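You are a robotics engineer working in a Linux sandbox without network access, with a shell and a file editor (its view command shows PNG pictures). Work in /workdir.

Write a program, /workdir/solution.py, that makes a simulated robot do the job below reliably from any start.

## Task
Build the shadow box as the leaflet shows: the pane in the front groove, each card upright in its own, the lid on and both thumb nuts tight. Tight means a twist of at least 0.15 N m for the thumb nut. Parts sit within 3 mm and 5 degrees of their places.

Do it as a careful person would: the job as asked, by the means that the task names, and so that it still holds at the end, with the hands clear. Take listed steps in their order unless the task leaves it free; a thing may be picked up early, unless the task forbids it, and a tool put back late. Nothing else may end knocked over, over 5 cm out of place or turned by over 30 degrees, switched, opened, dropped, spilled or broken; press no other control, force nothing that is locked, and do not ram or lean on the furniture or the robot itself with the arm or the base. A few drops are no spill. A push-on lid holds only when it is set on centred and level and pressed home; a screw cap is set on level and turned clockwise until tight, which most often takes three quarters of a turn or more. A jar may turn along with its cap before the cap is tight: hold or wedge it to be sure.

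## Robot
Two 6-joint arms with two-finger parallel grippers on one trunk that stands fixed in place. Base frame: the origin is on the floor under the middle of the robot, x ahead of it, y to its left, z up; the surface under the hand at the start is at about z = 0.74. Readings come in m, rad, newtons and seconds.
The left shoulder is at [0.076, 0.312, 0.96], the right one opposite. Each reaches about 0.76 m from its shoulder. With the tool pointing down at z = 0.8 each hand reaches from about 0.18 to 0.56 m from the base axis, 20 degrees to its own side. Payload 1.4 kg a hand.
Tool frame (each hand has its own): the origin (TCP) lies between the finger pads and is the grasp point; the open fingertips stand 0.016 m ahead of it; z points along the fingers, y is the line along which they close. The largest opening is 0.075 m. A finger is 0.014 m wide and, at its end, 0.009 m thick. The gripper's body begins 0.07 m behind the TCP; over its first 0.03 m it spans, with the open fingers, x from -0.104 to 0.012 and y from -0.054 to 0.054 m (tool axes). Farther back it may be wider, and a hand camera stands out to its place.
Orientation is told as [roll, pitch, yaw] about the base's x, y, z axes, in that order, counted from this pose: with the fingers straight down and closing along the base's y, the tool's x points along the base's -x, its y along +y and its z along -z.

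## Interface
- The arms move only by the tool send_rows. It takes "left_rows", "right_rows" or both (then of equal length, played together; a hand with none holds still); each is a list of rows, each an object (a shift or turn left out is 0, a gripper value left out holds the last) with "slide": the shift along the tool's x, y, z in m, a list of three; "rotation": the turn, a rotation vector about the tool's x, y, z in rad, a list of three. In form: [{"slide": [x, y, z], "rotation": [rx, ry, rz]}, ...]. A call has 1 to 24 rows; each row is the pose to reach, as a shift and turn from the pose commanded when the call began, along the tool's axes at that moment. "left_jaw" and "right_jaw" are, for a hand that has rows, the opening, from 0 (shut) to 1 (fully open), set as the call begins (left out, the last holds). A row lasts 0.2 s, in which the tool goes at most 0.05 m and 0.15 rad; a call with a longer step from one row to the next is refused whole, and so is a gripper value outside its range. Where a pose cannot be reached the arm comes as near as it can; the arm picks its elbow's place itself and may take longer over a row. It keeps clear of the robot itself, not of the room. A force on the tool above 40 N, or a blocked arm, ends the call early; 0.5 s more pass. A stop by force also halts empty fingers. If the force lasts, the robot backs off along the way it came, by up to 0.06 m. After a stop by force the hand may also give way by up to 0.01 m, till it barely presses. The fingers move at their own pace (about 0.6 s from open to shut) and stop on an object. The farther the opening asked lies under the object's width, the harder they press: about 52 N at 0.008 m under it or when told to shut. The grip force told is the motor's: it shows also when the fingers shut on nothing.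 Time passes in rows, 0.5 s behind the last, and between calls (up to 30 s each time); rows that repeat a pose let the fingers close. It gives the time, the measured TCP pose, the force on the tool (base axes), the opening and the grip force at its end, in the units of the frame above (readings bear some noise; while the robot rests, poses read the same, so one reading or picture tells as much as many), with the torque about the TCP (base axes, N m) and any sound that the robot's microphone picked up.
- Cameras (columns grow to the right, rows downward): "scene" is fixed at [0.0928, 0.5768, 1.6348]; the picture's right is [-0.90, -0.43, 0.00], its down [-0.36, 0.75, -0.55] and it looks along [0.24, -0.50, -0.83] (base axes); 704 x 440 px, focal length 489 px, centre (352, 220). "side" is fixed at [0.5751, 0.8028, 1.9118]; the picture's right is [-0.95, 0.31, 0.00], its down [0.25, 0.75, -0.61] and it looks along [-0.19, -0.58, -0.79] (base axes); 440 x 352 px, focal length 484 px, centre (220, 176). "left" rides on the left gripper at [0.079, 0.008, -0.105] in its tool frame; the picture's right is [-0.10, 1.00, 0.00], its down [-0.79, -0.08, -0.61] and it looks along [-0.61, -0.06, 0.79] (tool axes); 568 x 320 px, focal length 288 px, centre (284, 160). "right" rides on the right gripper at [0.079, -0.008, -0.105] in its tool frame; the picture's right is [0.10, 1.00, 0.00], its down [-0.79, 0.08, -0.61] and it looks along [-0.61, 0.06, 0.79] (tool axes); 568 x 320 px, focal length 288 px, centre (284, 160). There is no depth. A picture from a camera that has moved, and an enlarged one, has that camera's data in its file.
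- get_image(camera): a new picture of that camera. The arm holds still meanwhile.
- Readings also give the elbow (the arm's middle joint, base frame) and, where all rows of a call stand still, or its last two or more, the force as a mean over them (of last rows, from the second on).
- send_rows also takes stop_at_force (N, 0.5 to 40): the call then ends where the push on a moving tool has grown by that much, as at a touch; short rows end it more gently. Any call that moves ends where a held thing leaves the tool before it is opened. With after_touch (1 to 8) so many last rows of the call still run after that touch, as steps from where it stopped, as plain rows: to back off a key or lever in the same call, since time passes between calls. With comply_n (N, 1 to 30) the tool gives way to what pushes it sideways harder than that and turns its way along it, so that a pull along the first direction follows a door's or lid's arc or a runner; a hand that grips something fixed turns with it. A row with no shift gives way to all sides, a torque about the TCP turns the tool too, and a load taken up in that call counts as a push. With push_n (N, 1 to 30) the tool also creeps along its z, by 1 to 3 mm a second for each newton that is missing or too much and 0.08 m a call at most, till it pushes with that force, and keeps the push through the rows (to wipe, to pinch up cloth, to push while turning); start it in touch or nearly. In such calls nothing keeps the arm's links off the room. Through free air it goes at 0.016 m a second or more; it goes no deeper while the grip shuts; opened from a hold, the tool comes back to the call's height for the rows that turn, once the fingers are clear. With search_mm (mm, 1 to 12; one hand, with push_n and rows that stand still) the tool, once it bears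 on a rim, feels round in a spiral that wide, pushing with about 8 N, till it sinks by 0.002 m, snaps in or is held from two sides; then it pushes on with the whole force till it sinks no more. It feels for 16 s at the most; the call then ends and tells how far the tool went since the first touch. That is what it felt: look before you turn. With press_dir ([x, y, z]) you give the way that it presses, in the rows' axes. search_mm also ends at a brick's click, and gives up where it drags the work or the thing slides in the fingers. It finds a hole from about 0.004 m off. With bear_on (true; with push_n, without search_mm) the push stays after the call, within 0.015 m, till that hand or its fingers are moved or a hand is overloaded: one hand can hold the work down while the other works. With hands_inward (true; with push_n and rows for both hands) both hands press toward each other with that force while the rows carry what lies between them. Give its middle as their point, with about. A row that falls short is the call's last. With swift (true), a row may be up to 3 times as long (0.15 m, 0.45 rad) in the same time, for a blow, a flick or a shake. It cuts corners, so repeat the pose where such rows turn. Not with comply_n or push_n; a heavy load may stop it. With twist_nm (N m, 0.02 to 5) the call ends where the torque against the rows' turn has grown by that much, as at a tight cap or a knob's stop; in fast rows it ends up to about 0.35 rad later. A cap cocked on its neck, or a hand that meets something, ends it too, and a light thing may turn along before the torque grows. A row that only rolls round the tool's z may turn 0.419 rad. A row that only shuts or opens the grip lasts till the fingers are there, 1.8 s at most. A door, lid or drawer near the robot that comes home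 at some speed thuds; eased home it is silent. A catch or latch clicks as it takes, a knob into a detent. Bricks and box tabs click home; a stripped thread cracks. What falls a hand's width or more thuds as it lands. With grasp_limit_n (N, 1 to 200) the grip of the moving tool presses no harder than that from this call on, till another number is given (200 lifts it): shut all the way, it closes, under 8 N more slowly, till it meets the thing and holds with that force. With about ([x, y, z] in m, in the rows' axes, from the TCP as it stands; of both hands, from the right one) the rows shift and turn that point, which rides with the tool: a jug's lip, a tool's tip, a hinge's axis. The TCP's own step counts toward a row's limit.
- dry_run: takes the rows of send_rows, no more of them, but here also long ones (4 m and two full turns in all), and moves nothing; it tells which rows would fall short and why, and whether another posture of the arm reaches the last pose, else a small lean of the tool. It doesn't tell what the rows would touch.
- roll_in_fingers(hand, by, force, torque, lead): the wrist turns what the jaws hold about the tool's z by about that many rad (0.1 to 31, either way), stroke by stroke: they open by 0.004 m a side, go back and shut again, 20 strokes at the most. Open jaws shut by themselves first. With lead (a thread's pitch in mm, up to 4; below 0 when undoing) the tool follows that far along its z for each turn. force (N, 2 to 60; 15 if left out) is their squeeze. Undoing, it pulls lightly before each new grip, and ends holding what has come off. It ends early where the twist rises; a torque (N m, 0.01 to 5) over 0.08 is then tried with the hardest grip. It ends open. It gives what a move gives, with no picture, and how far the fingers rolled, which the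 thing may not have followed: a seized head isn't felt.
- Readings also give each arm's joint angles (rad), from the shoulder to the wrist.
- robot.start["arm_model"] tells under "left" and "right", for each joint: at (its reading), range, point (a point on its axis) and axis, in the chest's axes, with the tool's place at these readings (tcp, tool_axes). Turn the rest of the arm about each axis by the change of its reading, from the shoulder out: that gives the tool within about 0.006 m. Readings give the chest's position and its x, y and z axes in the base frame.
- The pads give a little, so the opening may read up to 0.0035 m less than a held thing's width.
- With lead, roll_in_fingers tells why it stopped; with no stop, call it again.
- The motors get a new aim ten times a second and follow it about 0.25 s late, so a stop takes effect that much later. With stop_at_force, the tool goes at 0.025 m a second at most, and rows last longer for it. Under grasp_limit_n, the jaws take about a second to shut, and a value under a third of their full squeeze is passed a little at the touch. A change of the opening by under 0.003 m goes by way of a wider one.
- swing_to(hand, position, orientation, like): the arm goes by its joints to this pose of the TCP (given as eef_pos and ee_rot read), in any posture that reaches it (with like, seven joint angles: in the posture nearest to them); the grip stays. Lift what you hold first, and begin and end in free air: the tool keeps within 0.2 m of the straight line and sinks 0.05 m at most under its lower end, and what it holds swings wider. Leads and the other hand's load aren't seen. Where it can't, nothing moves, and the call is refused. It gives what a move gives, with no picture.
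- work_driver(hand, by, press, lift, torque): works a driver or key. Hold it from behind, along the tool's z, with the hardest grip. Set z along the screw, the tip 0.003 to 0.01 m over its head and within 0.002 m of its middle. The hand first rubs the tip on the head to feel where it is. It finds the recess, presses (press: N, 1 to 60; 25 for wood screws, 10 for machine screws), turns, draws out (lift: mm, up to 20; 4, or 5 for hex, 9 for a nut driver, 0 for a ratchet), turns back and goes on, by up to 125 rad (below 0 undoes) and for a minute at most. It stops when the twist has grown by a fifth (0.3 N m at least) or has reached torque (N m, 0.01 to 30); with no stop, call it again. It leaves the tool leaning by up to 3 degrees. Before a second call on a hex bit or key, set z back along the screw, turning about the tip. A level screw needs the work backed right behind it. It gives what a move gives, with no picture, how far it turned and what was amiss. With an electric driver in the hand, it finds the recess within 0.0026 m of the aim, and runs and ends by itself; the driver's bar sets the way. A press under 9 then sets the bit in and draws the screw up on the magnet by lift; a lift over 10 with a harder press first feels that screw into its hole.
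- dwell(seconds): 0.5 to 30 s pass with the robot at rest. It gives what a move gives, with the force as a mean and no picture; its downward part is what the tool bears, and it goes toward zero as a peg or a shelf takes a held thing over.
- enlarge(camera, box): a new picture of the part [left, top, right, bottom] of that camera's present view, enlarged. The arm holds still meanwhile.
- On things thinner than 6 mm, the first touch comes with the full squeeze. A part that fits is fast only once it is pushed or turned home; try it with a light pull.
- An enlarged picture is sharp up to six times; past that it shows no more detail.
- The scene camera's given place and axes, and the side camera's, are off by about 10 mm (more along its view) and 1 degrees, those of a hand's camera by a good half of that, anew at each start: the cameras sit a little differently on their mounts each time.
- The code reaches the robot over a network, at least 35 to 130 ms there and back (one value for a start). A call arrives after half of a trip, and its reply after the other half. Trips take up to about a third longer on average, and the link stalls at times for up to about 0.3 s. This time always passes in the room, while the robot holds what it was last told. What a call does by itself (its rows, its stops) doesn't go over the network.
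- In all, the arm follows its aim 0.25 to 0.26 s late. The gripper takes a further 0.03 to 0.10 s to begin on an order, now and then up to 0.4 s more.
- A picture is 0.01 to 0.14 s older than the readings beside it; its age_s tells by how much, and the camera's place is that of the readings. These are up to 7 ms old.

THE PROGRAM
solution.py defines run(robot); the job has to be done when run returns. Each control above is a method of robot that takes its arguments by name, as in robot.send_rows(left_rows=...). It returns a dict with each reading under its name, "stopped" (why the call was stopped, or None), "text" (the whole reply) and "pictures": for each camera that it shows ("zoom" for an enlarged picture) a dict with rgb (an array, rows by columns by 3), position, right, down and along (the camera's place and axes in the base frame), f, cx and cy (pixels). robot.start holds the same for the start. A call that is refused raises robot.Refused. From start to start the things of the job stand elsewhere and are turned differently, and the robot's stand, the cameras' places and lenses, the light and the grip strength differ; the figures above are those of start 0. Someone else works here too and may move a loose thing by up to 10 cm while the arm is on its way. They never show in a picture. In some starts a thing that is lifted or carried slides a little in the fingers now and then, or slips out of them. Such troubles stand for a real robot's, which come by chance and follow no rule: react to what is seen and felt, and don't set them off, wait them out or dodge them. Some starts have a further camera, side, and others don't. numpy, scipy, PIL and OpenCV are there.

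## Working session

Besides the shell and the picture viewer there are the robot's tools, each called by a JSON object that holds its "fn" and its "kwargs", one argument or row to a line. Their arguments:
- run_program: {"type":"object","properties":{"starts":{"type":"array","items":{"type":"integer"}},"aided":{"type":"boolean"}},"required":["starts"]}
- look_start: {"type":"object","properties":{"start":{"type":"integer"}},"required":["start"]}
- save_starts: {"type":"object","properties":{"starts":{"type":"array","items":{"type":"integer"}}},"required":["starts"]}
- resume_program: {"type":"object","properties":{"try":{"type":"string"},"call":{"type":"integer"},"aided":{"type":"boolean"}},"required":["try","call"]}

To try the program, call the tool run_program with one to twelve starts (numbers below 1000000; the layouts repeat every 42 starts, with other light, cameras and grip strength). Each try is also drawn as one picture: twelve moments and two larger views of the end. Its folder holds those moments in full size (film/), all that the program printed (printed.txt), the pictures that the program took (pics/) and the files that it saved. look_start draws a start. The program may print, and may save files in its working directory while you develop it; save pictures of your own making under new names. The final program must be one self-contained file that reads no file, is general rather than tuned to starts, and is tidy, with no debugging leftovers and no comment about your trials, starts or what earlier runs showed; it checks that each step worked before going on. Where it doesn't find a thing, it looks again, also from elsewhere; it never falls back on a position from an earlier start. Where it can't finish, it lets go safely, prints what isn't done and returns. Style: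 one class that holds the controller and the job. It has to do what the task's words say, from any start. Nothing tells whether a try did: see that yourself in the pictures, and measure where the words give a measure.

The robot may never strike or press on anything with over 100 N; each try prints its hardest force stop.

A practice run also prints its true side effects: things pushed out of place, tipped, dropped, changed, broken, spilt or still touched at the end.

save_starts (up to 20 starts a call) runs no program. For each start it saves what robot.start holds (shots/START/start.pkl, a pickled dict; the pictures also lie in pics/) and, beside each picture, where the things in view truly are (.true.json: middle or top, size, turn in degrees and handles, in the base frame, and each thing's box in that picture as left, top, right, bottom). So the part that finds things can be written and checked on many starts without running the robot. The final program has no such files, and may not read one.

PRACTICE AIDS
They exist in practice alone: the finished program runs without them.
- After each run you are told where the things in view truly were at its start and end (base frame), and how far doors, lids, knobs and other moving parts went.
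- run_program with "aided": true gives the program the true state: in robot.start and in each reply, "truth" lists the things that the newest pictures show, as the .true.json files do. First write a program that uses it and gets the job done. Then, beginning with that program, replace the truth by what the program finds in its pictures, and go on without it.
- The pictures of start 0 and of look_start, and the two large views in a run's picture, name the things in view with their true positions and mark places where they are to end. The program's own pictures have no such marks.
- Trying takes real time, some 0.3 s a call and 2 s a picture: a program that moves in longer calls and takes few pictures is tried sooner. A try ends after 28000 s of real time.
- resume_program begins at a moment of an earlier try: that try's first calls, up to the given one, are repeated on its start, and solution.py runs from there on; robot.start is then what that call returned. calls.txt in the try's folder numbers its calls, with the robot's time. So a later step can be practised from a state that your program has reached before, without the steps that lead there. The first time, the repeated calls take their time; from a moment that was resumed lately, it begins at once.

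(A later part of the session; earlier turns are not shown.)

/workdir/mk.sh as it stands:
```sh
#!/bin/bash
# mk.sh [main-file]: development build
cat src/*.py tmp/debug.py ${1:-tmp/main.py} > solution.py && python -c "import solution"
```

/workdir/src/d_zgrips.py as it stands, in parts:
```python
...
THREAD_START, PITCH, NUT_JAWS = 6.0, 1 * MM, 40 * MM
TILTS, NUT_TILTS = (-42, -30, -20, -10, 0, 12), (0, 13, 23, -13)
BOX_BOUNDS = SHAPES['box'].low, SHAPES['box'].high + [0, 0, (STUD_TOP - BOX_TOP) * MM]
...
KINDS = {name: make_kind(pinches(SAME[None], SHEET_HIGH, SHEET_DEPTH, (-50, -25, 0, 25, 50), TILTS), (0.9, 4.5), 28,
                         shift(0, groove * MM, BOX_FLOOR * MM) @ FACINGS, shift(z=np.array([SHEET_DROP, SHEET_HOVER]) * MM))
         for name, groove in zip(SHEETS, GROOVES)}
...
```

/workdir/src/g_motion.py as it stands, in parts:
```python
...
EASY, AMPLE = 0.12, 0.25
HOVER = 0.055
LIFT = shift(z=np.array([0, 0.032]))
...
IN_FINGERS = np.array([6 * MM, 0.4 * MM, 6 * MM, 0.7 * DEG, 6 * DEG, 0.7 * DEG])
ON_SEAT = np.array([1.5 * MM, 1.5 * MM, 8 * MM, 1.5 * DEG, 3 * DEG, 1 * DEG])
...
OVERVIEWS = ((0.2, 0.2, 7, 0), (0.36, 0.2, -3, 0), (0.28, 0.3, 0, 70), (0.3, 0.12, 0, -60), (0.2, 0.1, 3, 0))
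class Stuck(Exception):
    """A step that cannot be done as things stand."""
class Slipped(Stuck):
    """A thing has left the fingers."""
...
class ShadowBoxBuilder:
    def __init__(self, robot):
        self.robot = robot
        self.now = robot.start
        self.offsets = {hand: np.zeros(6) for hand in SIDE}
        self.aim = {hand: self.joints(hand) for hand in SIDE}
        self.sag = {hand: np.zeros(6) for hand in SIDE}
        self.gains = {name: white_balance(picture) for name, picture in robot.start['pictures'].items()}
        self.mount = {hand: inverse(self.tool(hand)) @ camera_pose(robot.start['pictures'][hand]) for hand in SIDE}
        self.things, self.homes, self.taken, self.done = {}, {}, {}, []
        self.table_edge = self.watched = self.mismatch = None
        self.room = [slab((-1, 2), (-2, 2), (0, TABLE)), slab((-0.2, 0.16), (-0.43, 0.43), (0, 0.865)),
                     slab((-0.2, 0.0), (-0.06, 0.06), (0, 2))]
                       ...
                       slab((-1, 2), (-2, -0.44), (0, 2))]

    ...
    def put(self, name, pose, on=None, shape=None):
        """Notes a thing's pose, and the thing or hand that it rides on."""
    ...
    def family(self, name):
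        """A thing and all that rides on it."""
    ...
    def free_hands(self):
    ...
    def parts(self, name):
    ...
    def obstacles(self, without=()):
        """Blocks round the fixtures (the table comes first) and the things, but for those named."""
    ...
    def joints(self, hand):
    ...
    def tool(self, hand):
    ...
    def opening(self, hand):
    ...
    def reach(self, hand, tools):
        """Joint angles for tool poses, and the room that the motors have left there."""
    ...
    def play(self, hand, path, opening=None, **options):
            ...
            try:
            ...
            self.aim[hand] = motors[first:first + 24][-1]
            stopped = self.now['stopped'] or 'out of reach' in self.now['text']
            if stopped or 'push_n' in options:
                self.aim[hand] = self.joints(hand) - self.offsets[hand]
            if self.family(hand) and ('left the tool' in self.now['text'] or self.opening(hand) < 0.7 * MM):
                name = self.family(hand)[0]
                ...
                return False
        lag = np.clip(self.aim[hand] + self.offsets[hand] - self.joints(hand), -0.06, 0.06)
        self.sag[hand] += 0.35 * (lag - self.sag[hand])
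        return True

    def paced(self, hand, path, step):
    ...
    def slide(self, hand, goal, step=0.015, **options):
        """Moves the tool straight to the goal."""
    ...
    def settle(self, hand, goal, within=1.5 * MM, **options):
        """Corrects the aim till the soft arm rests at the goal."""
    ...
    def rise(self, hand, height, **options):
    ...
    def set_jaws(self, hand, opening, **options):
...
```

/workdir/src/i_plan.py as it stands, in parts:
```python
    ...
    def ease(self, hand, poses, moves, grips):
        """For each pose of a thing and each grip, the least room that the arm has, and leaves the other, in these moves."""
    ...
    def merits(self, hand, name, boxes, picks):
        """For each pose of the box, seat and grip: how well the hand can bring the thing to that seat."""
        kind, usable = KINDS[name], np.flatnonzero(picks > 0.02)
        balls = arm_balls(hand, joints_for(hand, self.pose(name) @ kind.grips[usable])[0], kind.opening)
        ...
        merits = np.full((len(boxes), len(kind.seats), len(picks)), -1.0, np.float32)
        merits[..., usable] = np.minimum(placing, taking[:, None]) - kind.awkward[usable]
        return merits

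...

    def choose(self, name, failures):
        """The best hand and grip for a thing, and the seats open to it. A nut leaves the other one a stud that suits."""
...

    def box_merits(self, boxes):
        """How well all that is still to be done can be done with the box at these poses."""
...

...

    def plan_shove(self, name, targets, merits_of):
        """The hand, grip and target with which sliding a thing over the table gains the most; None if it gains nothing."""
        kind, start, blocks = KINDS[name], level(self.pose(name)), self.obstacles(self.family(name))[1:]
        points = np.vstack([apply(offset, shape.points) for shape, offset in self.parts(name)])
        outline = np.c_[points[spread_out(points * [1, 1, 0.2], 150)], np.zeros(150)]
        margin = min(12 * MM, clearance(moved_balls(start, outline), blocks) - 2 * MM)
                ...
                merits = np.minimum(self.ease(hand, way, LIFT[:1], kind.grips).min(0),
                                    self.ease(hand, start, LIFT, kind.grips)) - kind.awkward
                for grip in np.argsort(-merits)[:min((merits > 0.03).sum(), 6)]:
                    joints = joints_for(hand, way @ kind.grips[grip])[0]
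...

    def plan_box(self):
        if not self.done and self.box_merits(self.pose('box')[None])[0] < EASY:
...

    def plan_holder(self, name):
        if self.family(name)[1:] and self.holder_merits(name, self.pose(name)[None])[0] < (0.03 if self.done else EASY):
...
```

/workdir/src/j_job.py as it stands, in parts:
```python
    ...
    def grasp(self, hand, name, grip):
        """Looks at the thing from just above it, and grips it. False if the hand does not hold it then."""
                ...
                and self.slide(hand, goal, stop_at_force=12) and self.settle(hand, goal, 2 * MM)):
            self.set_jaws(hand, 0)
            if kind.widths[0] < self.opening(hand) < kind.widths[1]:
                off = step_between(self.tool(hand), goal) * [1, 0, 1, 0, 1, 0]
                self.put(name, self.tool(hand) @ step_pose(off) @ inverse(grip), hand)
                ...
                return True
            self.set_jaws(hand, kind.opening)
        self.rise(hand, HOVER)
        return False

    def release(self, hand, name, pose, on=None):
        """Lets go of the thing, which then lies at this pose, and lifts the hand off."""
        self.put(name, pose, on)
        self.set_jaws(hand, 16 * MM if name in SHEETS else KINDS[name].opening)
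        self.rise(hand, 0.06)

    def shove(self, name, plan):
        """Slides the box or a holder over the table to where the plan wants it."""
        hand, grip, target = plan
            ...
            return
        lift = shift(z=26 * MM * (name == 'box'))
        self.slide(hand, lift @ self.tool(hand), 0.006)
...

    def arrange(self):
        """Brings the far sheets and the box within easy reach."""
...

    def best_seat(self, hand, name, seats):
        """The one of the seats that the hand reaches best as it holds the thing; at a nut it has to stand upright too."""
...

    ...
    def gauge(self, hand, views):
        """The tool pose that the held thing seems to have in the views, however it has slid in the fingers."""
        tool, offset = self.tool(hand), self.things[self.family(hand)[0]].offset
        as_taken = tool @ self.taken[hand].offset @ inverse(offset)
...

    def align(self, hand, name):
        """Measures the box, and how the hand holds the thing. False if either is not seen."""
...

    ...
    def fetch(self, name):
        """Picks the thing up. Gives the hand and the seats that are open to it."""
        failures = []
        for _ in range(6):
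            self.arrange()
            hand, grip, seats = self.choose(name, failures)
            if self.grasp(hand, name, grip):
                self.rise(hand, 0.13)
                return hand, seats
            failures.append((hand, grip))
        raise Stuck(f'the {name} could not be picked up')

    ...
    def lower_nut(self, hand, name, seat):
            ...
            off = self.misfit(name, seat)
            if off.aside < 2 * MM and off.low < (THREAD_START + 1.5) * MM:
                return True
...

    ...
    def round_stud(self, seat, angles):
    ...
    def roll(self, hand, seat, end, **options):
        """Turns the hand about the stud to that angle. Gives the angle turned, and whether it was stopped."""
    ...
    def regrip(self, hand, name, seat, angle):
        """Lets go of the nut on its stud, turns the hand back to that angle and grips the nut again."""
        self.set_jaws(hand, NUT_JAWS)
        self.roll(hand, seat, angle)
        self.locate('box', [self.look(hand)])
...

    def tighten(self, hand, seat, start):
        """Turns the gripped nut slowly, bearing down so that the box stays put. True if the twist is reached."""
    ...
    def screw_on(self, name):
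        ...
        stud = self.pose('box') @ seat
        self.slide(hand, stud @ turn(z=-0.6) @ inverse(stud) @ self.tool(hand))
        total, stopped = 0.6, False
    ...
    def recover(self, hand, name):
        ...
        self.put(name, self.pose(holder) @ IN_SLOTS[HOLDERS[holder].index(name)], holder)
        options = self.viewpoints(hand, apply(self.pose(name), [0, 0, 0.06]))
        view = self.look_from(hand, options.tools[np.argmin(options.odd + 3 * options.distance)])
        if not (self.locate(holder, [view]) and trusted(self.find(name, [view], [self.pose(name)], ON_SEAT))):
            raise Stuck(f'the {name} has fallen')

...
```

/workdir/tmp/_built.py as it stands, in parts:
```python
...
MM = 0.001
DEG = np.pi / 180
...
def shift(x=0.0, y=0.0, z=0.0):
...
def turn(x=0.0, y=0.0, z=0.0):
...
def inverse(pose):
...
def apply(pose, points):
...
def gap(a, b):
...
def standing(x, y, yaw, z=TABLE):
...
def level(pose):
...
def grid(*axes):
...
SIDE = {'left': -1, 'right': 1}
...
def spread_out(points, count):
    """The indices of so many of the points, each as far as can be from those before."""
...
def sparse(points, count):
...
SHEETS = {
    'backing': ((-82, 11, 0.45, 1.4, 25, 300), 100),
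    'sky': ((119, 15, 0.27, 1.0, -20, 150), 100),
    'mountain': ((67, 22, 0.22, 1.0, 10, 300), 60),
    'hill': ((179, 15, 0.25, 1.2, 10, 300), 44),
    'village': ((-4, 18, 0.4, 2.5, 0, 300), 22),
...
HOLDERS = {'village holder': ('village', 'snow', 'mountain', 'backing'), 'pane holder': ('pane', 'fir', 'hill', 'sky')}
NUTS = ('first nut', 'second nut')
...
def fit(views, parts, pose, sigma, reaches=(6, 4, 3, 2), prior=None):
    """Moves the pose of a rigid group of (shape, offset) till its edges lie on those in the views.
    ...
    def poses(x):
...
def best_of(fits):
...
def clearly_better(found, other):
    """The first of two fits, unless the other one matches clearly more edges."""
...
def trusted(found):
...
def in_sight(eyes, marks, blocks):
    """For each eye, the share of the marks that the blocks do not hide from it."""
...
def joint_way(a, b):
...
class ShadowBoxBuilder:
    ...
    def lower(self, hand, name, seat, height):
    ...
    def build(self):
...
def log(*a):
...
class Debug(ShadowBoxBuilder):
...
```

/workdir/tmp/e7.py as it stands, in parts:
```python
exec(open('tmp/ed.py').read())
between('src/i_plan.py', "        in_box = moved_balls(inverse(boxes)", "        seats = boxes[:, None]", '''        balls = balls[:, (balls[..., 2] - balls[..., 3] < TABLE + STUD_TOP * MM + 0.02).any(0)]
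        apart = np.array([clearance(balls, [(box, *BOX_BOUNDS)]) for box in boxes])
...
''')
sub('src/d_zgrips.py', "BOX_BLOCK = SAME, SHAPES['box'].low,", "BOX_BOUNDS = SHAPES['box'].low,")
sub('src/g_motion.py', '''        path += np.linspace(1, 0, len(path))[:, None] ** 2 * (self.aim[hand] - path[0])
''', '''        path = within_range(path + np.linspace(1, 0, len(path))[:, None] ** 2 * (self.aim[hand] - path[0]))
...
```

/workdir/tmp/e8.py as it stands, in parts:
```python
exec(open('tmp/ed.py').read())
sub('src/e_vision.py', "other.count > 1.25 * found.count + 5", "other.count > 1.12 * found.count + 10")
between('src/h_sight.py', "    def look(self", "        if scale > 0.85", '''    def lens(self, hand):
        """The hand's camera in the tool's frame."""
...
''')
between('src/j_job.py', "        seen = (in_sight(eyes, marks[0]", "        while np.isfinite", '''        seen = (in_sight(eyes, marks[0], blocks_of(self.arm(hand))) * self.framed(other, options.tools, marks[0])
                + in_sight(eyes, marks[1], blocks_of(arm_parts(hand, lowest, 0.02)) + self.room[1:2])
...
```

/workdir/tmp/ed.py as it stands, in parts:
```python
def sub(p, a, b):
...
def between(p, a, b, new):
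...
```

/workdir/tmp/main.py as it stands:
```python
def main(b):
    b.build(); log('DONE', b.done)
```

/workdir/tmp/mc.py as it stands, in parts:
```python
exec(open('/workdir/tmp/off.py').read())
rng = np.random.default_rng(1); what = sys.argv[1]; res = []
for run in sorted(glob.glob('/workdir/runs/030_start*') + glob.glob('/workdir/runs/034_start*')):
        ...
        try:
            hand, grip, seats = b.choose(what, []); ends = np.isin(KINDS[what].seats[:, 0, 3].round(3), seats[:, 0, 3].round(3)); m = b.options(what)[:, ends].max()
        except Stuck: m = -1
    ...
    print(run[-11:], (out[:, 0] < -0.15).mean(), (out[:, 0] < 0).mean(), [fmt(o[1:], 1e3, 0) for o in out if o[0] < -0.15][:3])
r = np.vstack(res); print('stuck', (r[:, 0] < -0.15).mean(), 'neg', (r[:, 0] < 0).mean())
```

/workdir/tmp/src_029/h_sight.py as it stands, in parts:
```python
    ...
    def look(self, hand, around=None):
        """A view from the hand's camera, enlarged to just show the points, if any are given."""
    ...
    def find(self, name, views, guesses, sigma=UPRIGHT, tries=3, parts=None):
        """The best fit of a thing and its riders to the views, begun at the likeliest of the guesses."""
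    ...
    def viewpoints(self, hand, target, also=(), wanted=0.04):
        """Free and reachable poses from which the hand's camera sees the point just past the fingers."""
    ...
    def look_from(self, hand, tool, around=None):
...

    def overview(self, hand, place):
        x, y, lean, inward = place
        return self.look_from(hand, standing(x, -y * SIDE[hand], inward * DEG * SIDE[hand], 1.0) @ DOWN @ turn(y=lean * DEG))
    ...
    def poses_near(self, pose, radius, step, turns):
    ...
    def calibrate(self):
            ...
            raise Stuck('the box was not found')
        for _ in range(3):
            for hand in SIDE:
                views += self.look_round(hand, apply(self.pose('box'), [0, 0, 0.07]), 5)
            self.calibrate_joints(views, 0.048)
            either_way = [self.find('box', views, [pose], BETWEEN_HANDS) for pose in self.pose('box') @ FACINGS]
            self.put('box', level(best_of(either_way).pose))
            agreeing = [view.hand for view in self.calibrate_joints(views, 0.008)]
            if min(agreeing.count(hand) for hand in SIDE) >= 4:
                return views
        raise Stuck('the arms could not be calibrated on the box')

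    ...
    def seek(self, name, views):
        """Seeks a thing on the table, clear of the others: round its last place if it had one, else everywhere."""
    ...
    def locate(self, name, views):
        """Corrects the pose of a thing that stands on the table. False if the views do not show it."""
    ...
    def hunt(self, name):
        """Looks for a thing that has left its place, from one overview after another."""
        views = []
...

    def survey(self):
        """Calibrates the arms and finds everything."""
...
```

```bash
cd /workdir; rm -rf tmp/src_034; cp -r src tmp/src_034; cat > tmp/p1.py <<'E'
exec(open('tmp/ed.py').read())
# --- commanded pose
sub('src/g_motion.py', """            stopped = self.now['stopped'] or 'out of reach' in self.now['text']
            if stopped or 'push_n' in options:
                self.aim[hand] = self.joints(hand) - self.offsets[hand]
""", """            stopped = self.now['stopped'] or 'out of reach' in self.now['text']
            if stopped or 'push_n' in options:
                self.relax(hand)
""")
sub('src/g_motion.py', """        lag = np.clip(self.aim[hand] + self.offsets[hand] - self.joints(hand), -0.06, 0.06)
        self.sag[hand] += 0.35 * (lag - self.sag[hand])
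        return True
""", """        lag = self.aim[hand] + self.offsets[hand] - self.joints(hand)
        self.sag[hand] += 0.35 * np.clip(lag - self.sag[hand], -0.04, 0.04)
        return True

    def relax(self, hand):
        \"\"\"Makes the pose at which the arm has come to rest the commanded one; a stop does so by itself.\"\"\"
        self.aim[hand] = self.joints(hand) - self.offsets[hand]
        if not self.now['stopped']:
            with suppress(self.robot.Refused):
                self.robot.swing_to(hand=hand, position=self.now[hand + '_eef_pos'],
                                    orientation=self.now[hand + '_ee_rot'], like=self.now[hand + '_joint angles'])
""")
sub('src/g_motion.py', """        self.things, self.homes, self.taken, self.done = {}, {}, {}, []
""", """        self.awkward = {(hand, name): kind.awkward.copy() for hand in SIDE for name, kind in KINDS.items()}
        self.things, self.homes, self.taken, self.done = {}, {}, {}, []
""")
# --- planning
sub('src/i_plan.py', "kind, usable = KINDS[name], np.flatnonzero(picks > 0.02)", "kind, usable = KINDS[name], np.flatnonzero(picks > min(0.02, picks.max() - 0.1))")
sub('src/i_plan.py', "taking[:, None]) - kind.awkward[usable]", "taking[:, None]) - self.awkward[hand, name][usable]")
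between('src/i_plan.py', "    def choose(self, name, failures):", "    def box_merits", '''    def prospects(self, name):
        """The options for the seats that are open to a thing, and those seats. A nut leaves the other a stud that suits."""
        table, seats = self.options(name), KINDS[name].seats
        if name not in NUTS:
            return table, seats
        ends = seats[:, 0, 3] > 0
        if name == NUTS[0]:
            second = self.options(NUTS[1])
            end = max((False, True), key=lambda e: min(table[:, ends == e].max(), second[:, ends != e].max() + 0.02))
        else:
            end = self.things[NUTS[0]].offset[0, 3] < 0
        return table[:, ends == end], seats[ends == end]

    def choose(self, name):
        """The best hand and grip for a thing, and the seats open to it."""
        table, seats = self.prospects(name)
        if table.max() < -0.25:
            raise Stuck(f'the {name} or its place is out of reach')
        hand, _, grip = np.unravel_index(table.argmax(), table.shape)
        return list(SIDE)[hand], KINDS[name].grips[grip], seats

''')
sub('src/i_plan.py', """    def plan_shove(self, name, targets, merits_of):
""", """    def part_merits(self, name, poses):
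        \"\"\"How well the lid or a nut can be brought to its place from these poses on the table.\"\"\"
        start, merits = self.pose(name), []
        for pose in poses:
            self.put(name, pose)
            merits.append(self.prospects(name)[0].max())
        self.put(name, start)
        return np.array(merits)

    def plan_shove(self, name, targets, merits_of):
""")
sub('src/i_plan.py', "outline = np.c_[points[spread_out(points * [1, 1, 0.2], 150)], np.zeros(150)]", "outline = np.c_[points, np.zeros(len(points))][spread_out(points * [1, 1, 0.2], 150)]")
sub('src/i_plan.py', "self.ease(hand, start, LIFT, kind.grips)) - kind.awkward\n", "self.ease(hand, start, LIFT, kind.grips)) - self.awkward[hand, name]\n")
between('src/i_plan.py', "    def plan_box(self):", "    def plan_holder", '''    def plan_box(self, name):
        if not self.done and self.box_merits(self.pose(name)[None])[0] < EASY:
            places = grid(np.arange(0.26, 0.47, 0.02), np.arange(-0.18, 0.11, 0.02), np.arange(0, 360, 15) * DEG)
            return self.plan_shove(name, standing(*places.T), self.box_merits)
        return None

    def plan_part(self, name):
        if name not in SHEETS and self.part_merits(name, [self.pose(name)])[0] < 0.02:
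            targets = self.poses_near(level(self.pose(name)), 0.16, 0.04, np.unique(np.array([-0.7, 0, 0.7]) * (name == 'lid')))
            return self.plan_shove(name, targets, lambda poses: self.part_merits(name, poses))
        return None

''')
# --- job
sub('src/j_job.py', """            self.set_jaws(hand, 0)
            if kind.widths[0] < self.opening(hand) < kind.widths[1]:
""", """            if self.pinch(hand, name):
""")
sub('src/j_job.py', """            self.set_jaws(hand, kind.opening)
        self.rise(hand, HOVER)
        return False
""", """            self.set_jaws(hand, kind.opening)
        self.awkward[hand, name] += [0.08 * (gap(grip, other)[1] < 0.1) for other in kind.grips]
        self.rise(hand, HOVER)
        return False

    def pinch(self, hand, name):
        \"\"\"Shuts the jaws. True if their opening then suits the thing.\"\"\"
        self.set_jaws(hand, 0)
        least, most = KINDS[name].widths
        return least < self.opening(hand) < most
""")
sub('src/j_job.py', '''"""Slides the box or a holder over the table to where the plan wants it."""''', '''"""Moves a thing over the table to where the plan wants it."""''')
sub('src/j_job.py', "26 * MM * (name == 'box')", "26 * MM * (name not in HOLDERS)")
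between('src/j_job.py', "    def arrange(self):", "    def best_seat", '''    def arrange(self, part):
        """Brings the far sheets, the box and the part that is due within easy reach."""
        planners = {**dict.fromkeys(HOLDERS, self.plan_holder), 'box': self.plan_box, part: self.plan_part}
        for _ in range(4):
            plans = 0
            for name, planner in planners.items():
                plan = planner(name)
                if plan:
                    self.shove(name, plan)
                    plans += 1
            if not plans:
                return

''')
between('src/j_job.py', "        failures = []\n", "        raise Stuck(f'the {name} could not be picked up')", '''        for _ in range(6):
            self.arrange(name)
            hand, grip, seats = self.choose(name)
            if self.grasp(hand, name, grip):
                self.rise(hand, 0.13)
                return hand, seats
''')
between('src/j_job.py', "        tool, offset = self.tool(hand), self.things[self.family(hand)[0]].offset", "    def align", '''        tool, name = self.tool(hand), self.family(hand)[0]
        as_taken = tool @ self.taken[hand].offset @ inverse(self.things[name].offset)
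        held = self.find(hand, views, [tool, as_taken][:1 + (gap(tool, as_taken)[0] > 3 * MM)], IN_FINGERS)
        if held.share < 0.4:
            x, z, angle = grid((-0.018, -0.006, 0.006, 0.018), (-0.005, 0.005, 0.015), np.arange(-24, 25, 8) * DEG).T
            held = clearly_better(held, self.find(hand, views, tool @ shift(x, 0, z) @ turn(y=angle), IN_FINGERS, 6))
        if name in NUTS:
            starts = tool @ shift(*np.outer(self.mount[hand][:3, 3], (-0.04, 0, 0.04)))
            held = best_of([held, *(fit(views, self.parts(hand), start, IN_FINGERS, (3, 3, 2), tool) for start in starts)])
        return held

''')
sub('src/j_job.py', "off.low < (THREAD_START + 1.5) * MM:", "off.low < (THREAD_START + 1.5 + 3 * feel) * MM:")
between('src/j_job.py', "        self.set_jaws(hand, NUT_JAWS)\n        self.roll", "    def tighten", '''        for _ in range(3):
            self.set_jaws(hand, NUT_JAWS)
            self.roll(hand, seat, angle)
            self.locate('box', [self.look(hand)])
            self.settle(hand, self.round_stud(seat, angle), 2 * MM)
            if self.pinch(hand, name):
                return
        raise Slipped(hand, name)

''')
sub('src/j_job.py', "self.slide(hand, stud @ turn(z=-0.6) @ inverse(stud) @ self.tool(hand))", "self.slide(hand, stud @ shift(z=-2 * MM) @ turn(z=-0.6) @ inverse(stud) @ self.tool(hand))")
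sub('src/j_job.py', """        options = self.viewpoints(hand, apply(self.pose(name), [0, 0, 0.06]))
        view = self.look_from(hand, options.tools[np.argmin(options.odd + 3 * options.distance)])
        if not (self.locate(holder, [view]) and trusted(self.find(name, [view], [self.pose(name)], ON_SEAT))):
""", """        views = self.look_closely(name)
        if not (views and self.locate(holder, views) and trusted(self.find(name, views, [self.pose(name)], ON_SEAT))):
""")
# --- sight
sub('src/h_sight.py', """    def overview(self, hand, place):
""", """    def look_closely(self, name):
        \"\"\"A view, if there is one to be had, of the thing's last place by the nearest free hand, past all else.\"\"\"
        hand = min(self.free_hands(), key=lambda free: gap(self.tool(free), self.pose(name))[0])
        marks = apply(self.pose(name), sparse(self.things[name].shape.points, 12))
        options = self.viewpoints(hand, marks.mean(0))
        seen = in_sight((options.tools @ self.mount[hand])[:, :3, 3], marks, self.obstacles(self.family(name))[1:])
        costs = options.odd + 3 * options.distance + joint_way(options.joints, self.joints(hand)) - 3 * seen
        return [self.look_from(hand, tool) for tool in options.tools[np.argsort(costs)[:1]]]

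    def overview(self, hand, place):
""")
between('src/h_sight.py', '''        """Looks for a thing that has left its place''', "    def survey", '''        """Looks for a thing that is not seen at its place: closely, then from one overview after another."""
        views, places = self.look_closely(name), list(OVERVIEWS)
        while not (views and self.seek(name, views)):
            if not places:
                raise Stuck(f'the {name} was not found again')
            place = places.pop(0)
            views += [self.overview(hand, place) for hand in self.free_hands()]

''')
sub('src/d_zgrips.py', "(0, 13, 23, -13)", "(0, 10, 17, 23, -13)")
E
python tmp/p1.py && sed -i 's/b.choose(what, \[\])/b.choose(what)/' tmp/mc.py && ./mk.sh && python - <<'E'
s = open('/workdir/tmp/mc.py').read()
s = s.replace("        try:\n", "        plan = b.plan_part(what)\n        if plan: b.put(what, plan[2]); relays.append(1)\n        try:\n").replace("res = []", "res = []; relays = []").replace("print('stuck'", "print('relays', len(relays), 'of', len(r), 'stuck'")
open('/workdir/tmp/mc.py', 'w').write(s)
E
(time python tmp/mc.py 'second nut' 12) > tmp/o0.txt 2>&1 & (time python tmp/mc.py lid 12) > tmp/o1.txt 2>&1; wait; grep -v " 0.0 0.0 " tmp/o0.txt tmp/o1.txt
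```

```text
tmp/o0.txt:030_start21 0.0 0.3333333333333333 []
tmp/o0.txt:030_start31 0.08333333333333333 0.08333333333333333 ['[23 196 -107 71]']
tmp/o0.txt:34_start258 0.08333333333333333 0.16666666666666666 ['[21 388 -182 36]']
tmp/o0.txt:034_start29 0.16666666666666666 0.4166666666666667 ['[15 318 -188 15]', '[24 339 -197 24]']
tmp/o0.txt:034_start63 0.25 0.3333333333333333 ['[15 188 -84 39]', '[23 195 -95 34]', '[24 196 -82 30]']
tmp/o0.txt:034_start68 0.08333333333333333 0.3333333333333333 ['[24 327 -27 24]']
tmp/o0.txt:relays 3 of 252 stuck 0.031746031746031744 neg 0.07936507936507936
tmp/o0.txt:
tmp/o0.txt:real	1m14.617s
tmp/o0.txt:user	1m13.767s
tmp/o0.txt:sys	0m0.316s
tmp/o1.txt:030_start22 0.0 0.08333333333333333 []
tmp/o1.txt:034_start64 0.08333333333333333 0.08333333333333333 ['[16 245 26 32]']
tmp/o1.txt:relays 30 of 264 stuck 0.003787878787878788 neg 0.007575757575757576
tmp/o1.txt:
tmp/o1.txt:real	0m53.679s
tmp/o1.txt:user	0m53.118s
tmp/o1.txt:sys	0m0.192s
```

```bash
cd /workdir; cat > tmp/m_relay.py <<'E'
def main(b):
    forced = set(); old = b.plan_part
    def plan_part(name):
        if name in ('lid', 'second nut') and name not in forced:
            forced.add(name); p = b.pose(name)
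            targets = b.poses_near(level(p), 0.08, 0.04, np.unique(np.array([-0.7, 0, 0.7]) * (name == 'lid')))
            return b.plan_shove(name, targets, lambda poses: b.part_merits(name, poses) + 0.2 * (np.linalg.norm(poses[:, :3, 3] - p[:3, 3], axis=1) > 0.03))
        return old(name)
    b.plan_part = plan_part
    old_lower = b.lower
    b.lower = lambda hand, name, seat, height: old_lower(hand, name, seat, height + 8 * (name == 'first nut'))
    b.build(); log('DONE', b.done)
E
./mk.sh tmp/m_relay.py
```

```text
(no output)
```

{"fn": "run_program", "kwargs": {
  "starts": [64,269,266,258,54,177],
  "aided": true
}}

```text
start 64: the program ran to its end; ended at 91 s after 45 calls; force stops 0; side effects: none; picture: runs/037_start64/film.png
truly, at the start (base frame, m): box frame middle [0.413, -0.096, 0.808], turned 102.0 degrees; front pane middle [0.358, -0.313, 0.796], turned -101.0 degrees; snow card middle [0.415, 0.121, 0.796], turned -69.0 degrees; fir card middle [0.405, -0.322, 0.796], turned -101.0 degrees; village card middle [0.37, 0.103, 0.796], turned -69.0 degrees; hill card middle [0.452, -0.331, 0.796], turned -101.0 degrees; mountain card middle [0.46, 0.138, 0.796], turned -69.0 degrees; sky card middle [0.499, -0.34, 0.796], turned -101.0 degrees; backing card middle [0.504, 0.155, 0.796], turned -69.0 degrees; frame lid middle [0.249, 0.122, 0.753], turned -99.0 degrees; thumb nut middle [0.243, -0.312, 0.747], turned 83.0 degrees; thumb nut middle [0.184, -0.269, 0.747], turned 97.0 degrees; ribbon reel middle [0.285, 0.455, 0.749], turned -80.0 degrees; red mailer right inner wall middle [0.293, 0.585, 0.741], turned to -0.0 degrees (shut 90.0, open 0.0); red mailer right wall top middle [0.293, 0.615, 0.741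], turned to -0.0 degrees (shut 90.0, open 0.0); card holder middle [0.428, -0.327, 0.754], turned -101.0 degrees
truly, at the end (base frame, m): box frame middle [0.413, -0.096, 0.808], turned 102.0 degrees; front pane middle [0.358, -0.313, 0.796], turned -101.0 degrees; snow card middle [0.415, 0.121, 0.796], turned -69.0 degrees; fir card middle [0.405, -0.322, 0.796], turned -101.0 degrees; village card middle [0.37, 0.103, 0.796], turned -69.0 degrees; hill card middle [0.452, -0.331, 0.796], turned -101.0 degrees; mountain card middle [0.46, 0.138, 0.796], turned -69.0 degrees; sky card middle [0.499, -0.34, 0.796], turned -101.0 degrees; backing card middle [0.504, 0.155, 0.796], turned -69.0 degrees; frame lid middle [0.249, 0.122, 0.753], turned -99.0 degrees; thumb nut middle [0.243, -0.312, 0.747], turned 83.0 degrees; thumb nut middle [0.184, -0.269, 0.747], turned 97.0 degrees; card holder middle [0.437, 0.129, 0.754], turned -69.0 degrees; card holder middle [0.428, -0.327, 0.754], turned -101.0 degrees; shadow box leaflet middle [0.71, 0.005, 0.873], turned -90.0 degrees
truly, parts that move: red mailer right inner wall turns from 90 (shut) to 0 (open) degrees: -0 at the start, -0 to -0 on the way, -0 at the end; red mailer right wall top turns from 90 (shut) to 0 (open) degrees: -0 at the start, -0 to -0 on the way, -0 at the end
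n.py", line 1931, in main
    b.build(); log('DONE', b.done)
    ~~~~~~~^^
  File "solution.py", line 1778, in build
    self.survey()
    ~~~~~~~~~~~^^
  File "solution.py", line 1901, in survey
    log('wall', self.unseen[0][2][1]); self.save('survey')
                                       ~~~~~~~~~^^^^^^^^^^
  File "solution.py", line 1893, in save
    STATES[TAP.n] = pickle.loads(pickle.dumps(d)); log('== ', tag, f'real {time.time() - T0:.0f}s cpu {time.process_time():.0f}s')
                                 ~~~~~~~~~~~~^^^
AttributeError: Can't get local object 'main.<locals>.plan_part'

start 269: the program ran to its end; ended at 93 s after 45 calls; force stops 0; side effects: none; picture: runs/037_start269/film.png
truly, at the start (base frame, m): box frame middle [0.315, -0.08, 0.808], turned -15.0 degrees; front pane middle [0.397, -0.25, 0.796], turned -97.0 degrees; snow card middle [0.458, 0.183, 0.796], turned -112.0 degrees; fir card middle [0.444, -0.256, 0.796], turned -97.0 degrees; village card middle [0.413, 0.201, 0.796], turned -112.0 degrees; hill card middle [0.492, -0.262, 0.796], turned -97.0 degrees; mountain card middle [0.502, 0.165, 0.796], turned -112.0 degrees; sky card middle [0.54, -0.268, 0.796], turned -97.0 degrees; backing card middle [0.547, 0.147, 0.796], turned -112.0 degrees; frame lid middle [0.259, 0.195, 0.753], turned -66.0 degrees; thumb nut middle [0.26, -0.188, 0.747], turned -169.0 degrees; thumb nut middle [0.23, -0.326, 0.747], turned 127.0 degrees; ribbon reel middle [0.285, 0.505, 0.749], turned -80.0 degrees; red mailer right inner wall middle [0.293, 0.635, 0.741], turned to -0.0 degrees (shut 90.0, open 0.0); red mailer right wall top middle [0.293, 0.665, 0.741], turned to -0.0 degrees (shut 90.0, open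 0.0); red mailer right outer wall middle [0.293, 0.696, 0.741], turned to -0.0 degrees (shut 90.0, open 0.0)
truly, at the end (base frame, m): box frame middle [0.315, -0.08, 0.808], turned -15.0 degrees; front pane middle [0.397, -0.25, 0.796], turned -97.0 degrees; snow card middle [0.458, 0.183, 0.796], turned -112.0 degrees; fir card middle [0.444, -0.256, 0.796], turned -97.0 degrees; village card middle [0.413, 0.201, 0.796], turned -112.0 degrees; hill card middle [0.492, -0.262, 0.796], turned -97.0 degrees; mountain card middle [0.502, 0.165, 0.796], turned -112.0 degrees; sky card middle [0.54, -0.268, 0.796], turned -97.0 degrees; backing card middle [0.547, 0.147, 0.796], turned -112.0 degrees; frame lid middle [0.259, 0.195, 0.753], turned -66.0 degrees; thumb nut middle [0.26, -0.188, 0.747], turned -169.0 degrees; thumb nut middle [0.23, -0.326, 0.747], turned 127.0 degrees; card holder middle [0.48, 0.174, 0.754], turned -112.0 degrees; card holder middle [0.468, -0.259, 0.754], turned -97.0 degrees
truly, parts that move: red mailer right inner wall turns from 90 (shut) to 0 (open) degrees: -0 at the start, -0 to -0 on the way, -0 at the end; red mailer right wall top turns from 90 (shut) to 0 (open) degrees: -0 at the start, -0 to -0 on the way, -0 at the end; red mailer right outer wall turns from 90 (shut) to 0 (open) degrees: -0 at the start, -0 to -0 on the way, -0 at the end
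n.py", line 1931, in main
    b.build(); log('DONE', b.done)
    ~~~~~~~^^
  File "solution.py", line 1778, in build
    self.survey()
    ~~~~~~~~~~~^^
  File "solution.py", line 1901, in survey
    log('wall', self.unseen[0][2][1]); self.save('survey')
                                       ~~~~~~~~~^^^^^^^^^^
  File "solution.py", line 1893, in save
    STATES[TAP.n] = pickle.loads(pickle.dumps(d)); log('== ', tag, f'real {time.time() - T0:.0f}s cpu {time.process_time():.0f}s')
                                 ~~~~~~~~~~~~^^^
AttributeError: Can't get local object 'main.<locals>.plan_part'

start 266: the program ran to its end; ended at 101 s after 45 calls; force stops 0; side effects: none; picture: runs/037_start266/film.png
truly, at the start (base frame, m): box frame middle [0.307, -0.121, 0.808], turned -174.0 degrees; front pane middle [0.326, -0.322, 0.796], turned -75.0 degrees; snow card middle [0.401, 0.145, 0.796], turned -64.0 degrees; fir card middle [0.372, -0.309, 0.796], turned -75.0 degrees; village card middle [0.358, 0.125, 0.796], turned -64.0 degrees; hill card middle [0.418, -0.297, 0.796], turned -75.0 degrees; mountain card middle [0.444, 0.166, 0.796], turned -64.0 degrees; sky card middle [0.465, -0.285, 0.796], turned -75.0 degrees; backing card middle [0.488, 0.187, 0.796], turned -64.0 degrees; frame lid middle [0.239, 0.156, 0.753], turned -88.0 degrees; thumb nut middle [0.188, -0.315, 0.747], turned -5.0 degrees; thumb nut middle [0.24, -0.353, 0.747], turned 78.0 degrees; ribbon reel middle [0.285, 0.455, 0.749], turned -80.0 degrees; red mailer right inner wall middle [0.293, 0.585, 0.741], turned to -0.0 degrees (shut 90.0, open 0.0); red mailer right wall top middle [0.293, 0.615, 0.741], turned to -0.0 degrees (shut 90.0, open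 0.0); card holder middle [0.395, -0.303, 0.754], turned -75.0 degrees
truly, at the end (base frame, m): box frame middle [0.307, -0.121, 0.808], turned -174.0 degrees; front pane middle [0.326, -0.322, 0.796], turned -75.0 degrees; snow card middle [0.401, 0.145, 0.796], turned -64.0 degrees; fir card middle [0.372, -0.309, 0.796], turned -75.0 degrees; village card middle [0.358, 0.125, 0.796], turned -64.0 degrees; hill card middle [0.418, -0.297, 0.796], turned -75.0 degrees; mountain card middle [0.444, 0.166, 0.796], turned -64.0 degrees; sky card middle [0.465, -0.285, 0.796], turned -75.0 degrees; backing card middle [0.488, 0.187, 0.796], turned -64.0 degrees; frame lid middle [0.239, 0.156, 0.753], turned -88.0 degrees; thumb nut middle [0.188, -0.315, 0.747], turned -5.0 degrees; thumb nut middle [0.24, -0.353, 0.747], turned 78.0 degrees; card holder middle [0.395, -0.303, 0.754], turned -75.0 degrees; card holder middle [0.423, 0.156, 0.754], turned -64.0 degrees
truly, parts that move: red mailer right inner wall turns from 90 (shut) to 0 (open) degrees: -0 at the start, -0 to -0 on the way, -0 at the end; red mailer right wall top turns from 90 (shut) to 0 (open) degrees: -0 at the start, -0 to -0 on the way, -0 at the end
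n.py", line 1931, in main
    b.build(); log('DONE', b.done)
    ~~~~~~~^^
  File "solution.py", line 1778, in build
    self.survey()
    ~~~~~~~~~~~^^
  File "solution.py", line 1901, in survey
    log('wall', self.unseen[0][2][1]); self.save('survey')
                                       ~~~~~~~~~^^^^^^^^^^
  File "solution.py", line 1893, in save
    STATES[TAP.n] = pickle.loads(pickle.dumps(d)); log('== ', tag, f'real {time.time() - T0:.0f}s cpu {time.process_time():.0f}s')
                                 ~~~~~~~~~~~~^^^
AttributeError: Can't get local object 'main.<locals>.plan_part'

start 258: the program ran to its end; ended at 90 s after 45 calls; force stops 0; side effects: none; picture: runs/037_start258/film.png
truly, at the start (base frame, m): box frame middle [0.373, -0.029, 0.808], turned -172.0 degrees; front pane middle [0.402, -0.25, 0.796], turned -82.0 degrees; snow card middle [0.521, 0.164, 0.796], turned -55.0 degrees; fir card middle [0.449, -0.243, 0.796], turned -82.0 degrees; village card middle [0.482, 0.136, 0.796], turned -55.0 degrees; hill card middle [0.497, -0.236, 0.796], turned -82.0 degrees; mountain card middle [0.561, 0.191, 0.796], turned -55.0 degrees; sky card middle [0.544, -0.23, 0.796], turned -82.0 degrees; backing card middle [0.6, 0.219, 0.796], turned -55.0 degrees; frame lid middle [0.318, 0.153, 0.753], turned -93.0 degrees; thumb nut middle [0.284, -0.17, 0.747], turned 110.0 degrees; thumb nut middle [0.338, -0.199, 0.747], turned 77.0 degrees; ribbon reel middle [0.335, 0.505, 0.749], turned -80.0 degrees; card holder middle [0.473, -0.24, 0.754], turned -82.0 degrees; red mailer right inner wall middle [0.343, 0.635, 0.741], turned to -0.0 degrees (shut 90.0, open 0.0); red mailer right wall top middle [0.343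, 0.665, 0.741], turned to -0.0 degrees (shut 90.0, open 0.0)
truly, at the end (base frame, m): box frame middle [0.373, -0.029, 0.808], turned -172.0 degrees; front pane middle [0.402, -0.25, 0.796], turned -82.0 degrees; snow card middle [0.521, 0.164, 0.796], turned -55.0 degrees; fir card middle [0.449, -0.243, 0.796], turned -82.0 degrees; village card middle [0.482, 0.136, 0.796], turned -55.0 degrees; hill card middle [0.497, -0.236, 0.796], turned -82.0 degrees; mountain card middle [0.561, 0.191, 0.796], turned -55.0 degrees; sky card middle [0.544, -0.23, 0.796], turned -82.0 degrees; backing card middle [0.6, 0.219, 0.796], turned -55.0 degrees; frame lid middle [0.318, 0.153, 0.753], turned -93.0 degrees; thumb nut middle [0.284, -0.17, 0.747], turned 110.0 degrees; thumb nut middle [0.338, -0.199, 0.747], turned 77.0 degrees; card holder middle [0.541, 0.178, 0.754], turned -55.0 degrees; card holder middle [0.473, -0.24, 0.754], turned -82.0 degrees; ribbon reel middle [0.335, 0.505, 0.749], turned -80.0 degrees; shadow box leaflet middle [0.695, -0.157, 0.873], turned -89.0 degrees
truly, parts that move: red mailer right inner wall turns from 90 (shut) to 0 (open) degrees: -0 at the start, -0 to -0 on the way, -0 at the end; red mailer right wall top turns from 90 (shut) to 0 (open) degrees: -0 at the start, -0 to -0 on the way, -0 at the end
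n.py", line 1931, in main
    b.build(); log('DONE', b.done)
    ~~~~~~~^^
  File "solution.py", line 1778, in build
    self.survey()
    ~~~~~~~~~~~^^
  File "solution.py", line 1901, in survey
    log('wall', self.unseen[0][2][1]); self.save('survey')
                                       ~~~~~~~~~^^^^^^^^^^
  File "solution.py", line 1893, in save
    STATES[TAP.n] = pickle.loads(pickle.dumps(d)); log('== ', tag, f'real {time.time() - T0:.0f}s cpu {time.process_time():.0f}s')
                                 ~~~~~~~~~~~~^^^
AttributeError: Can't get local object 'main.<locals>.plan_part'

start 54: the program ran to its end; ended at 92 s after 45 calls; force stops 0; side effects: none; picture: runs/037_start54/film.png
truly, at the start (base frame, m): box frame middle [0.318, -0.064, 0.808], turned -8.0 degrees; front pane middle [0.317, -0.261, 0.796], turned -92.0 degrees; snow card middle [0.406, 0.118, 0.796], turned -115.0 degrees; fir card middle [0.365, -0.262, 0.796], turned -92.0 degrees; village card middle [0.362, 0.138, 0.796], turned -115.0 degrees; hill card middle [0.413, -0.264, 0.796], turned -92.0 degrees; mountain card middle [0.449, 0.098, 0.796], turned -115.0 degrees; sky card middle [0.461, -0.265, 0.796], turned -92.0 degrees; backing card middle [0.493, 0.078, 0.796], turned -115.0 degrees; frame lid middle [0.239, 0.22, 0.753], turned -91.0 degrees; thumb nut middle [0.255, -0.252, 0.747], turned 119.0 degrees; card holder middle [0.428, 0.108, 0.754], turned -115.0 degrees; card holder middle [0.389, -0.263, 0.754], turned -92.0 degrees; shadow box leaflet middle [0.701, -0.132, 0.873], turned -96.0 degrees
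truly, at the end (base frame, m): box frame middle [0.318, -0.064, 0.808], turned -8.0 degrees; front pane middle [0.317, -0.261, 0.796], turned -92.0 degrees; snow card middle [0.406, 0.118, 0.796], turned -115.0 degrees; fir card middle [0.365, -0.262, 0.796], turned -92.0 degrees; village card middle [0.362, 0.138, 0.796], turned -115.0 degrees; hill card middle [0.413, -0.264, 0.796], turned -92.0 degrees; mountain card middle [0.449, 0.098, 0.796], turned -115.0 degrees; sky card middle [0.461, -0.265, 0.796], turned -92.0 degrees; backing card middle [0.493, 0.078, 0.796], turned -115.0 degrees; frame lid middle [0.239, 0.22, 0.753], turned -91.0 degrees; thumb nut middle [0.255, -0.252, 0.747], turned 119.0 degrees; card holder middle [0.428, 0.108, 0.754], turned -115.0 degrees; card holder middle [0.389, -0.263, 0.754], turned -92.0 degrees
n.py", line 1931, in main
    b.build(); log('DONE', b.done)
    ~~~~~~~^^
  File "solution.py", line 1778, in build
    self.survey()
    ~~~~~~~~~~~^^
  File "solution.py", line 1901, in survey
    log('wall', self.unseen[0][2][1]); self.save('survey')
                                       ~~~~~~~~~^^^^^^^^^^
  File "solution.py", line 1893, in save
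    STATES[TAP.n] = pickle.loads(pickle.dumps(d)); log('== ', tag, f'real {time.time() - T0:.0f}s cpu {time.process_time():.0f}s')
                                 ~~~~~~~~~~~~^^^
AttributeError: Can't get local object 'main.<locals>.plan_part'

start 177: the program ran to its end; ended at 95 s after 45 calls; force stops 0; side effects: none; picture: runs/037_start177/film.png
truly, at the start (base frame, m): box frame middle [0.363, -0.102, 0.808], turned 6.0 degrees; front pane middle [0.436, -0.293, 0.796], turned -113.0 degrees; snow card middle [0.502, 0.087, 0.796], turned -62.0 degrees; fir card middle [0.48, -0.312, 0.796], turned -113.0 degrees; village card middle [0.459, 0.064, 0.796], turned -62.0 degrees; hill card middle [0.525, -0.33, 0.796], turned -113.0 degrees; mountain card middle [0.544, 0.109, 0.796], turned -62.0 degrees; sky card middle [0.569, -0.349, 0.796], turned -113.0 degrees; backing card middle [0.586, 0.132, 0.796], turned -62.0 degrees; frame lid middle [0.339, 0.139, 0.753], turned 91.0 degrees; thumb nut middle [0.344, -0.25, 0.747], turned 107.0 degrees; thumb nut middle [0.289, -0.243, 0.747], turned -73.0 degrees; ribbon reel middle [0.385, 0.505, 0.749], turned -80.0 degrees; red mailer right inner wall middle [0.393, 0.635, 0.741], turned to -0.0 degrees (shut 90.0, open 0.0); red mailer right wall top middle [0.393, 0.665, 0.741], turned to -0.0 degrees (shut 90.0, open 0.0); card holder middle [0.502, -0.321, 0.754], turned -113.0 degrees
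truly, at the end (base frame, m): box frame middle [0.363, -0.102, 0.808], turned 6.0 degrees; front pane middle [0.436, -0.293, 0.796], turned -113.0 degrees; snow card middle [0.502, 0.087, 0.796], turned -62.0 degrees; fir card middle [0.48, -0.312, 0.796], turned -113.0 degrees; village card middle [0.459, 0.064, 0.796], turned -62.0 degrees; hill card middle [0.525, -0.33, 0.796], turned -113.0 degrees; mountain card middle [0.544, 0.109, 0.796], turned -62.0 degrees; sky card middle [0.569, -0.349, 0.796], turned -113.0 degrees; backing card middle [0.586, 0.132, 0.796], turned -62.0 degrees; frame lid middle [0.339, 0.139, 0.753], turned 91.0 degrees; thumb nut middle [0.344, -0.25, 0.747], turned 107.0 degrees; thumb nut middle [0.289, -0.243, 0.747], turned -73.0 degrees; card holder middle [0.523, 0.098, 0.754], turned -62.0 degrees
truly, parts that move: red mailer right inner wall turns from 90 (shut) to 0 (open) degrees: -0 at the start, -0 to -0 on the way, -0 at the end; red mailer right wall top turns from 90 (shut) to 0 (open) degrees: -0 at the start, -0 to -0 on the way, -0 at the end
n.py", line 1931, in main
    b.build(); log('DONE', b.done)
    ~~~~~~~^^
  File "solution.py", line 1778, in build
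    self.survey()
    ~~~~~~~~~~~^^
  File "solution.py", line 1901, in survey
    log('wall', self.unseen[0][2][1]); self.save('survey')
                                       ~~~~~~~~~^^^^^^^^^^
  File "solution.py", line 1893, in save
    STATES[TAP.n] = pickle.loads(pickle.dumps(d)); log('== ', tag, f'real {time.time() - T0:.0f}s cpu {time.process_time():.0f}s')
                                 ~~~~~~~~~~~~^^^
AttributeError: Can't get local object 'main.<locals>.plan_part'
```

```bash
cd /workdir; cat > tmp/m_relay.py <<'E'
FORCED = set()
def plan_part(b, name):
    if name in ('lid', 'second nut') and name not in FORCED:
        FORCED.add(name); p = b.pose(name)
        targets = b.poses_near(level(p), 0.08, 0.04, np.unique(np.array([-0.7, 0, 0.7]) * (name == 'lid')))
        return b.plan_shove(name, targets, lambda poses: b.part_merits(name, poses) + 0.2 * (np.linalg.norm(poses[:, :3, 3] - p[:3, 3], axis=1) > 0.03))
    return ShadowBoxBuilder.plan_part(b, name)
Debug.plan_part = plan_part
Debug.lower = lambda b, hand, name, seat, height: ShadowBoxBuilder.lower(b, hand, name, seat, height + 8 * (name == 'first nut'))
def main(b):
    FORCED.clear(); b.build(); log('DONE', b.done)
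E
./mk.sh tmp/m_relay.py
```

```text
(no output)
```

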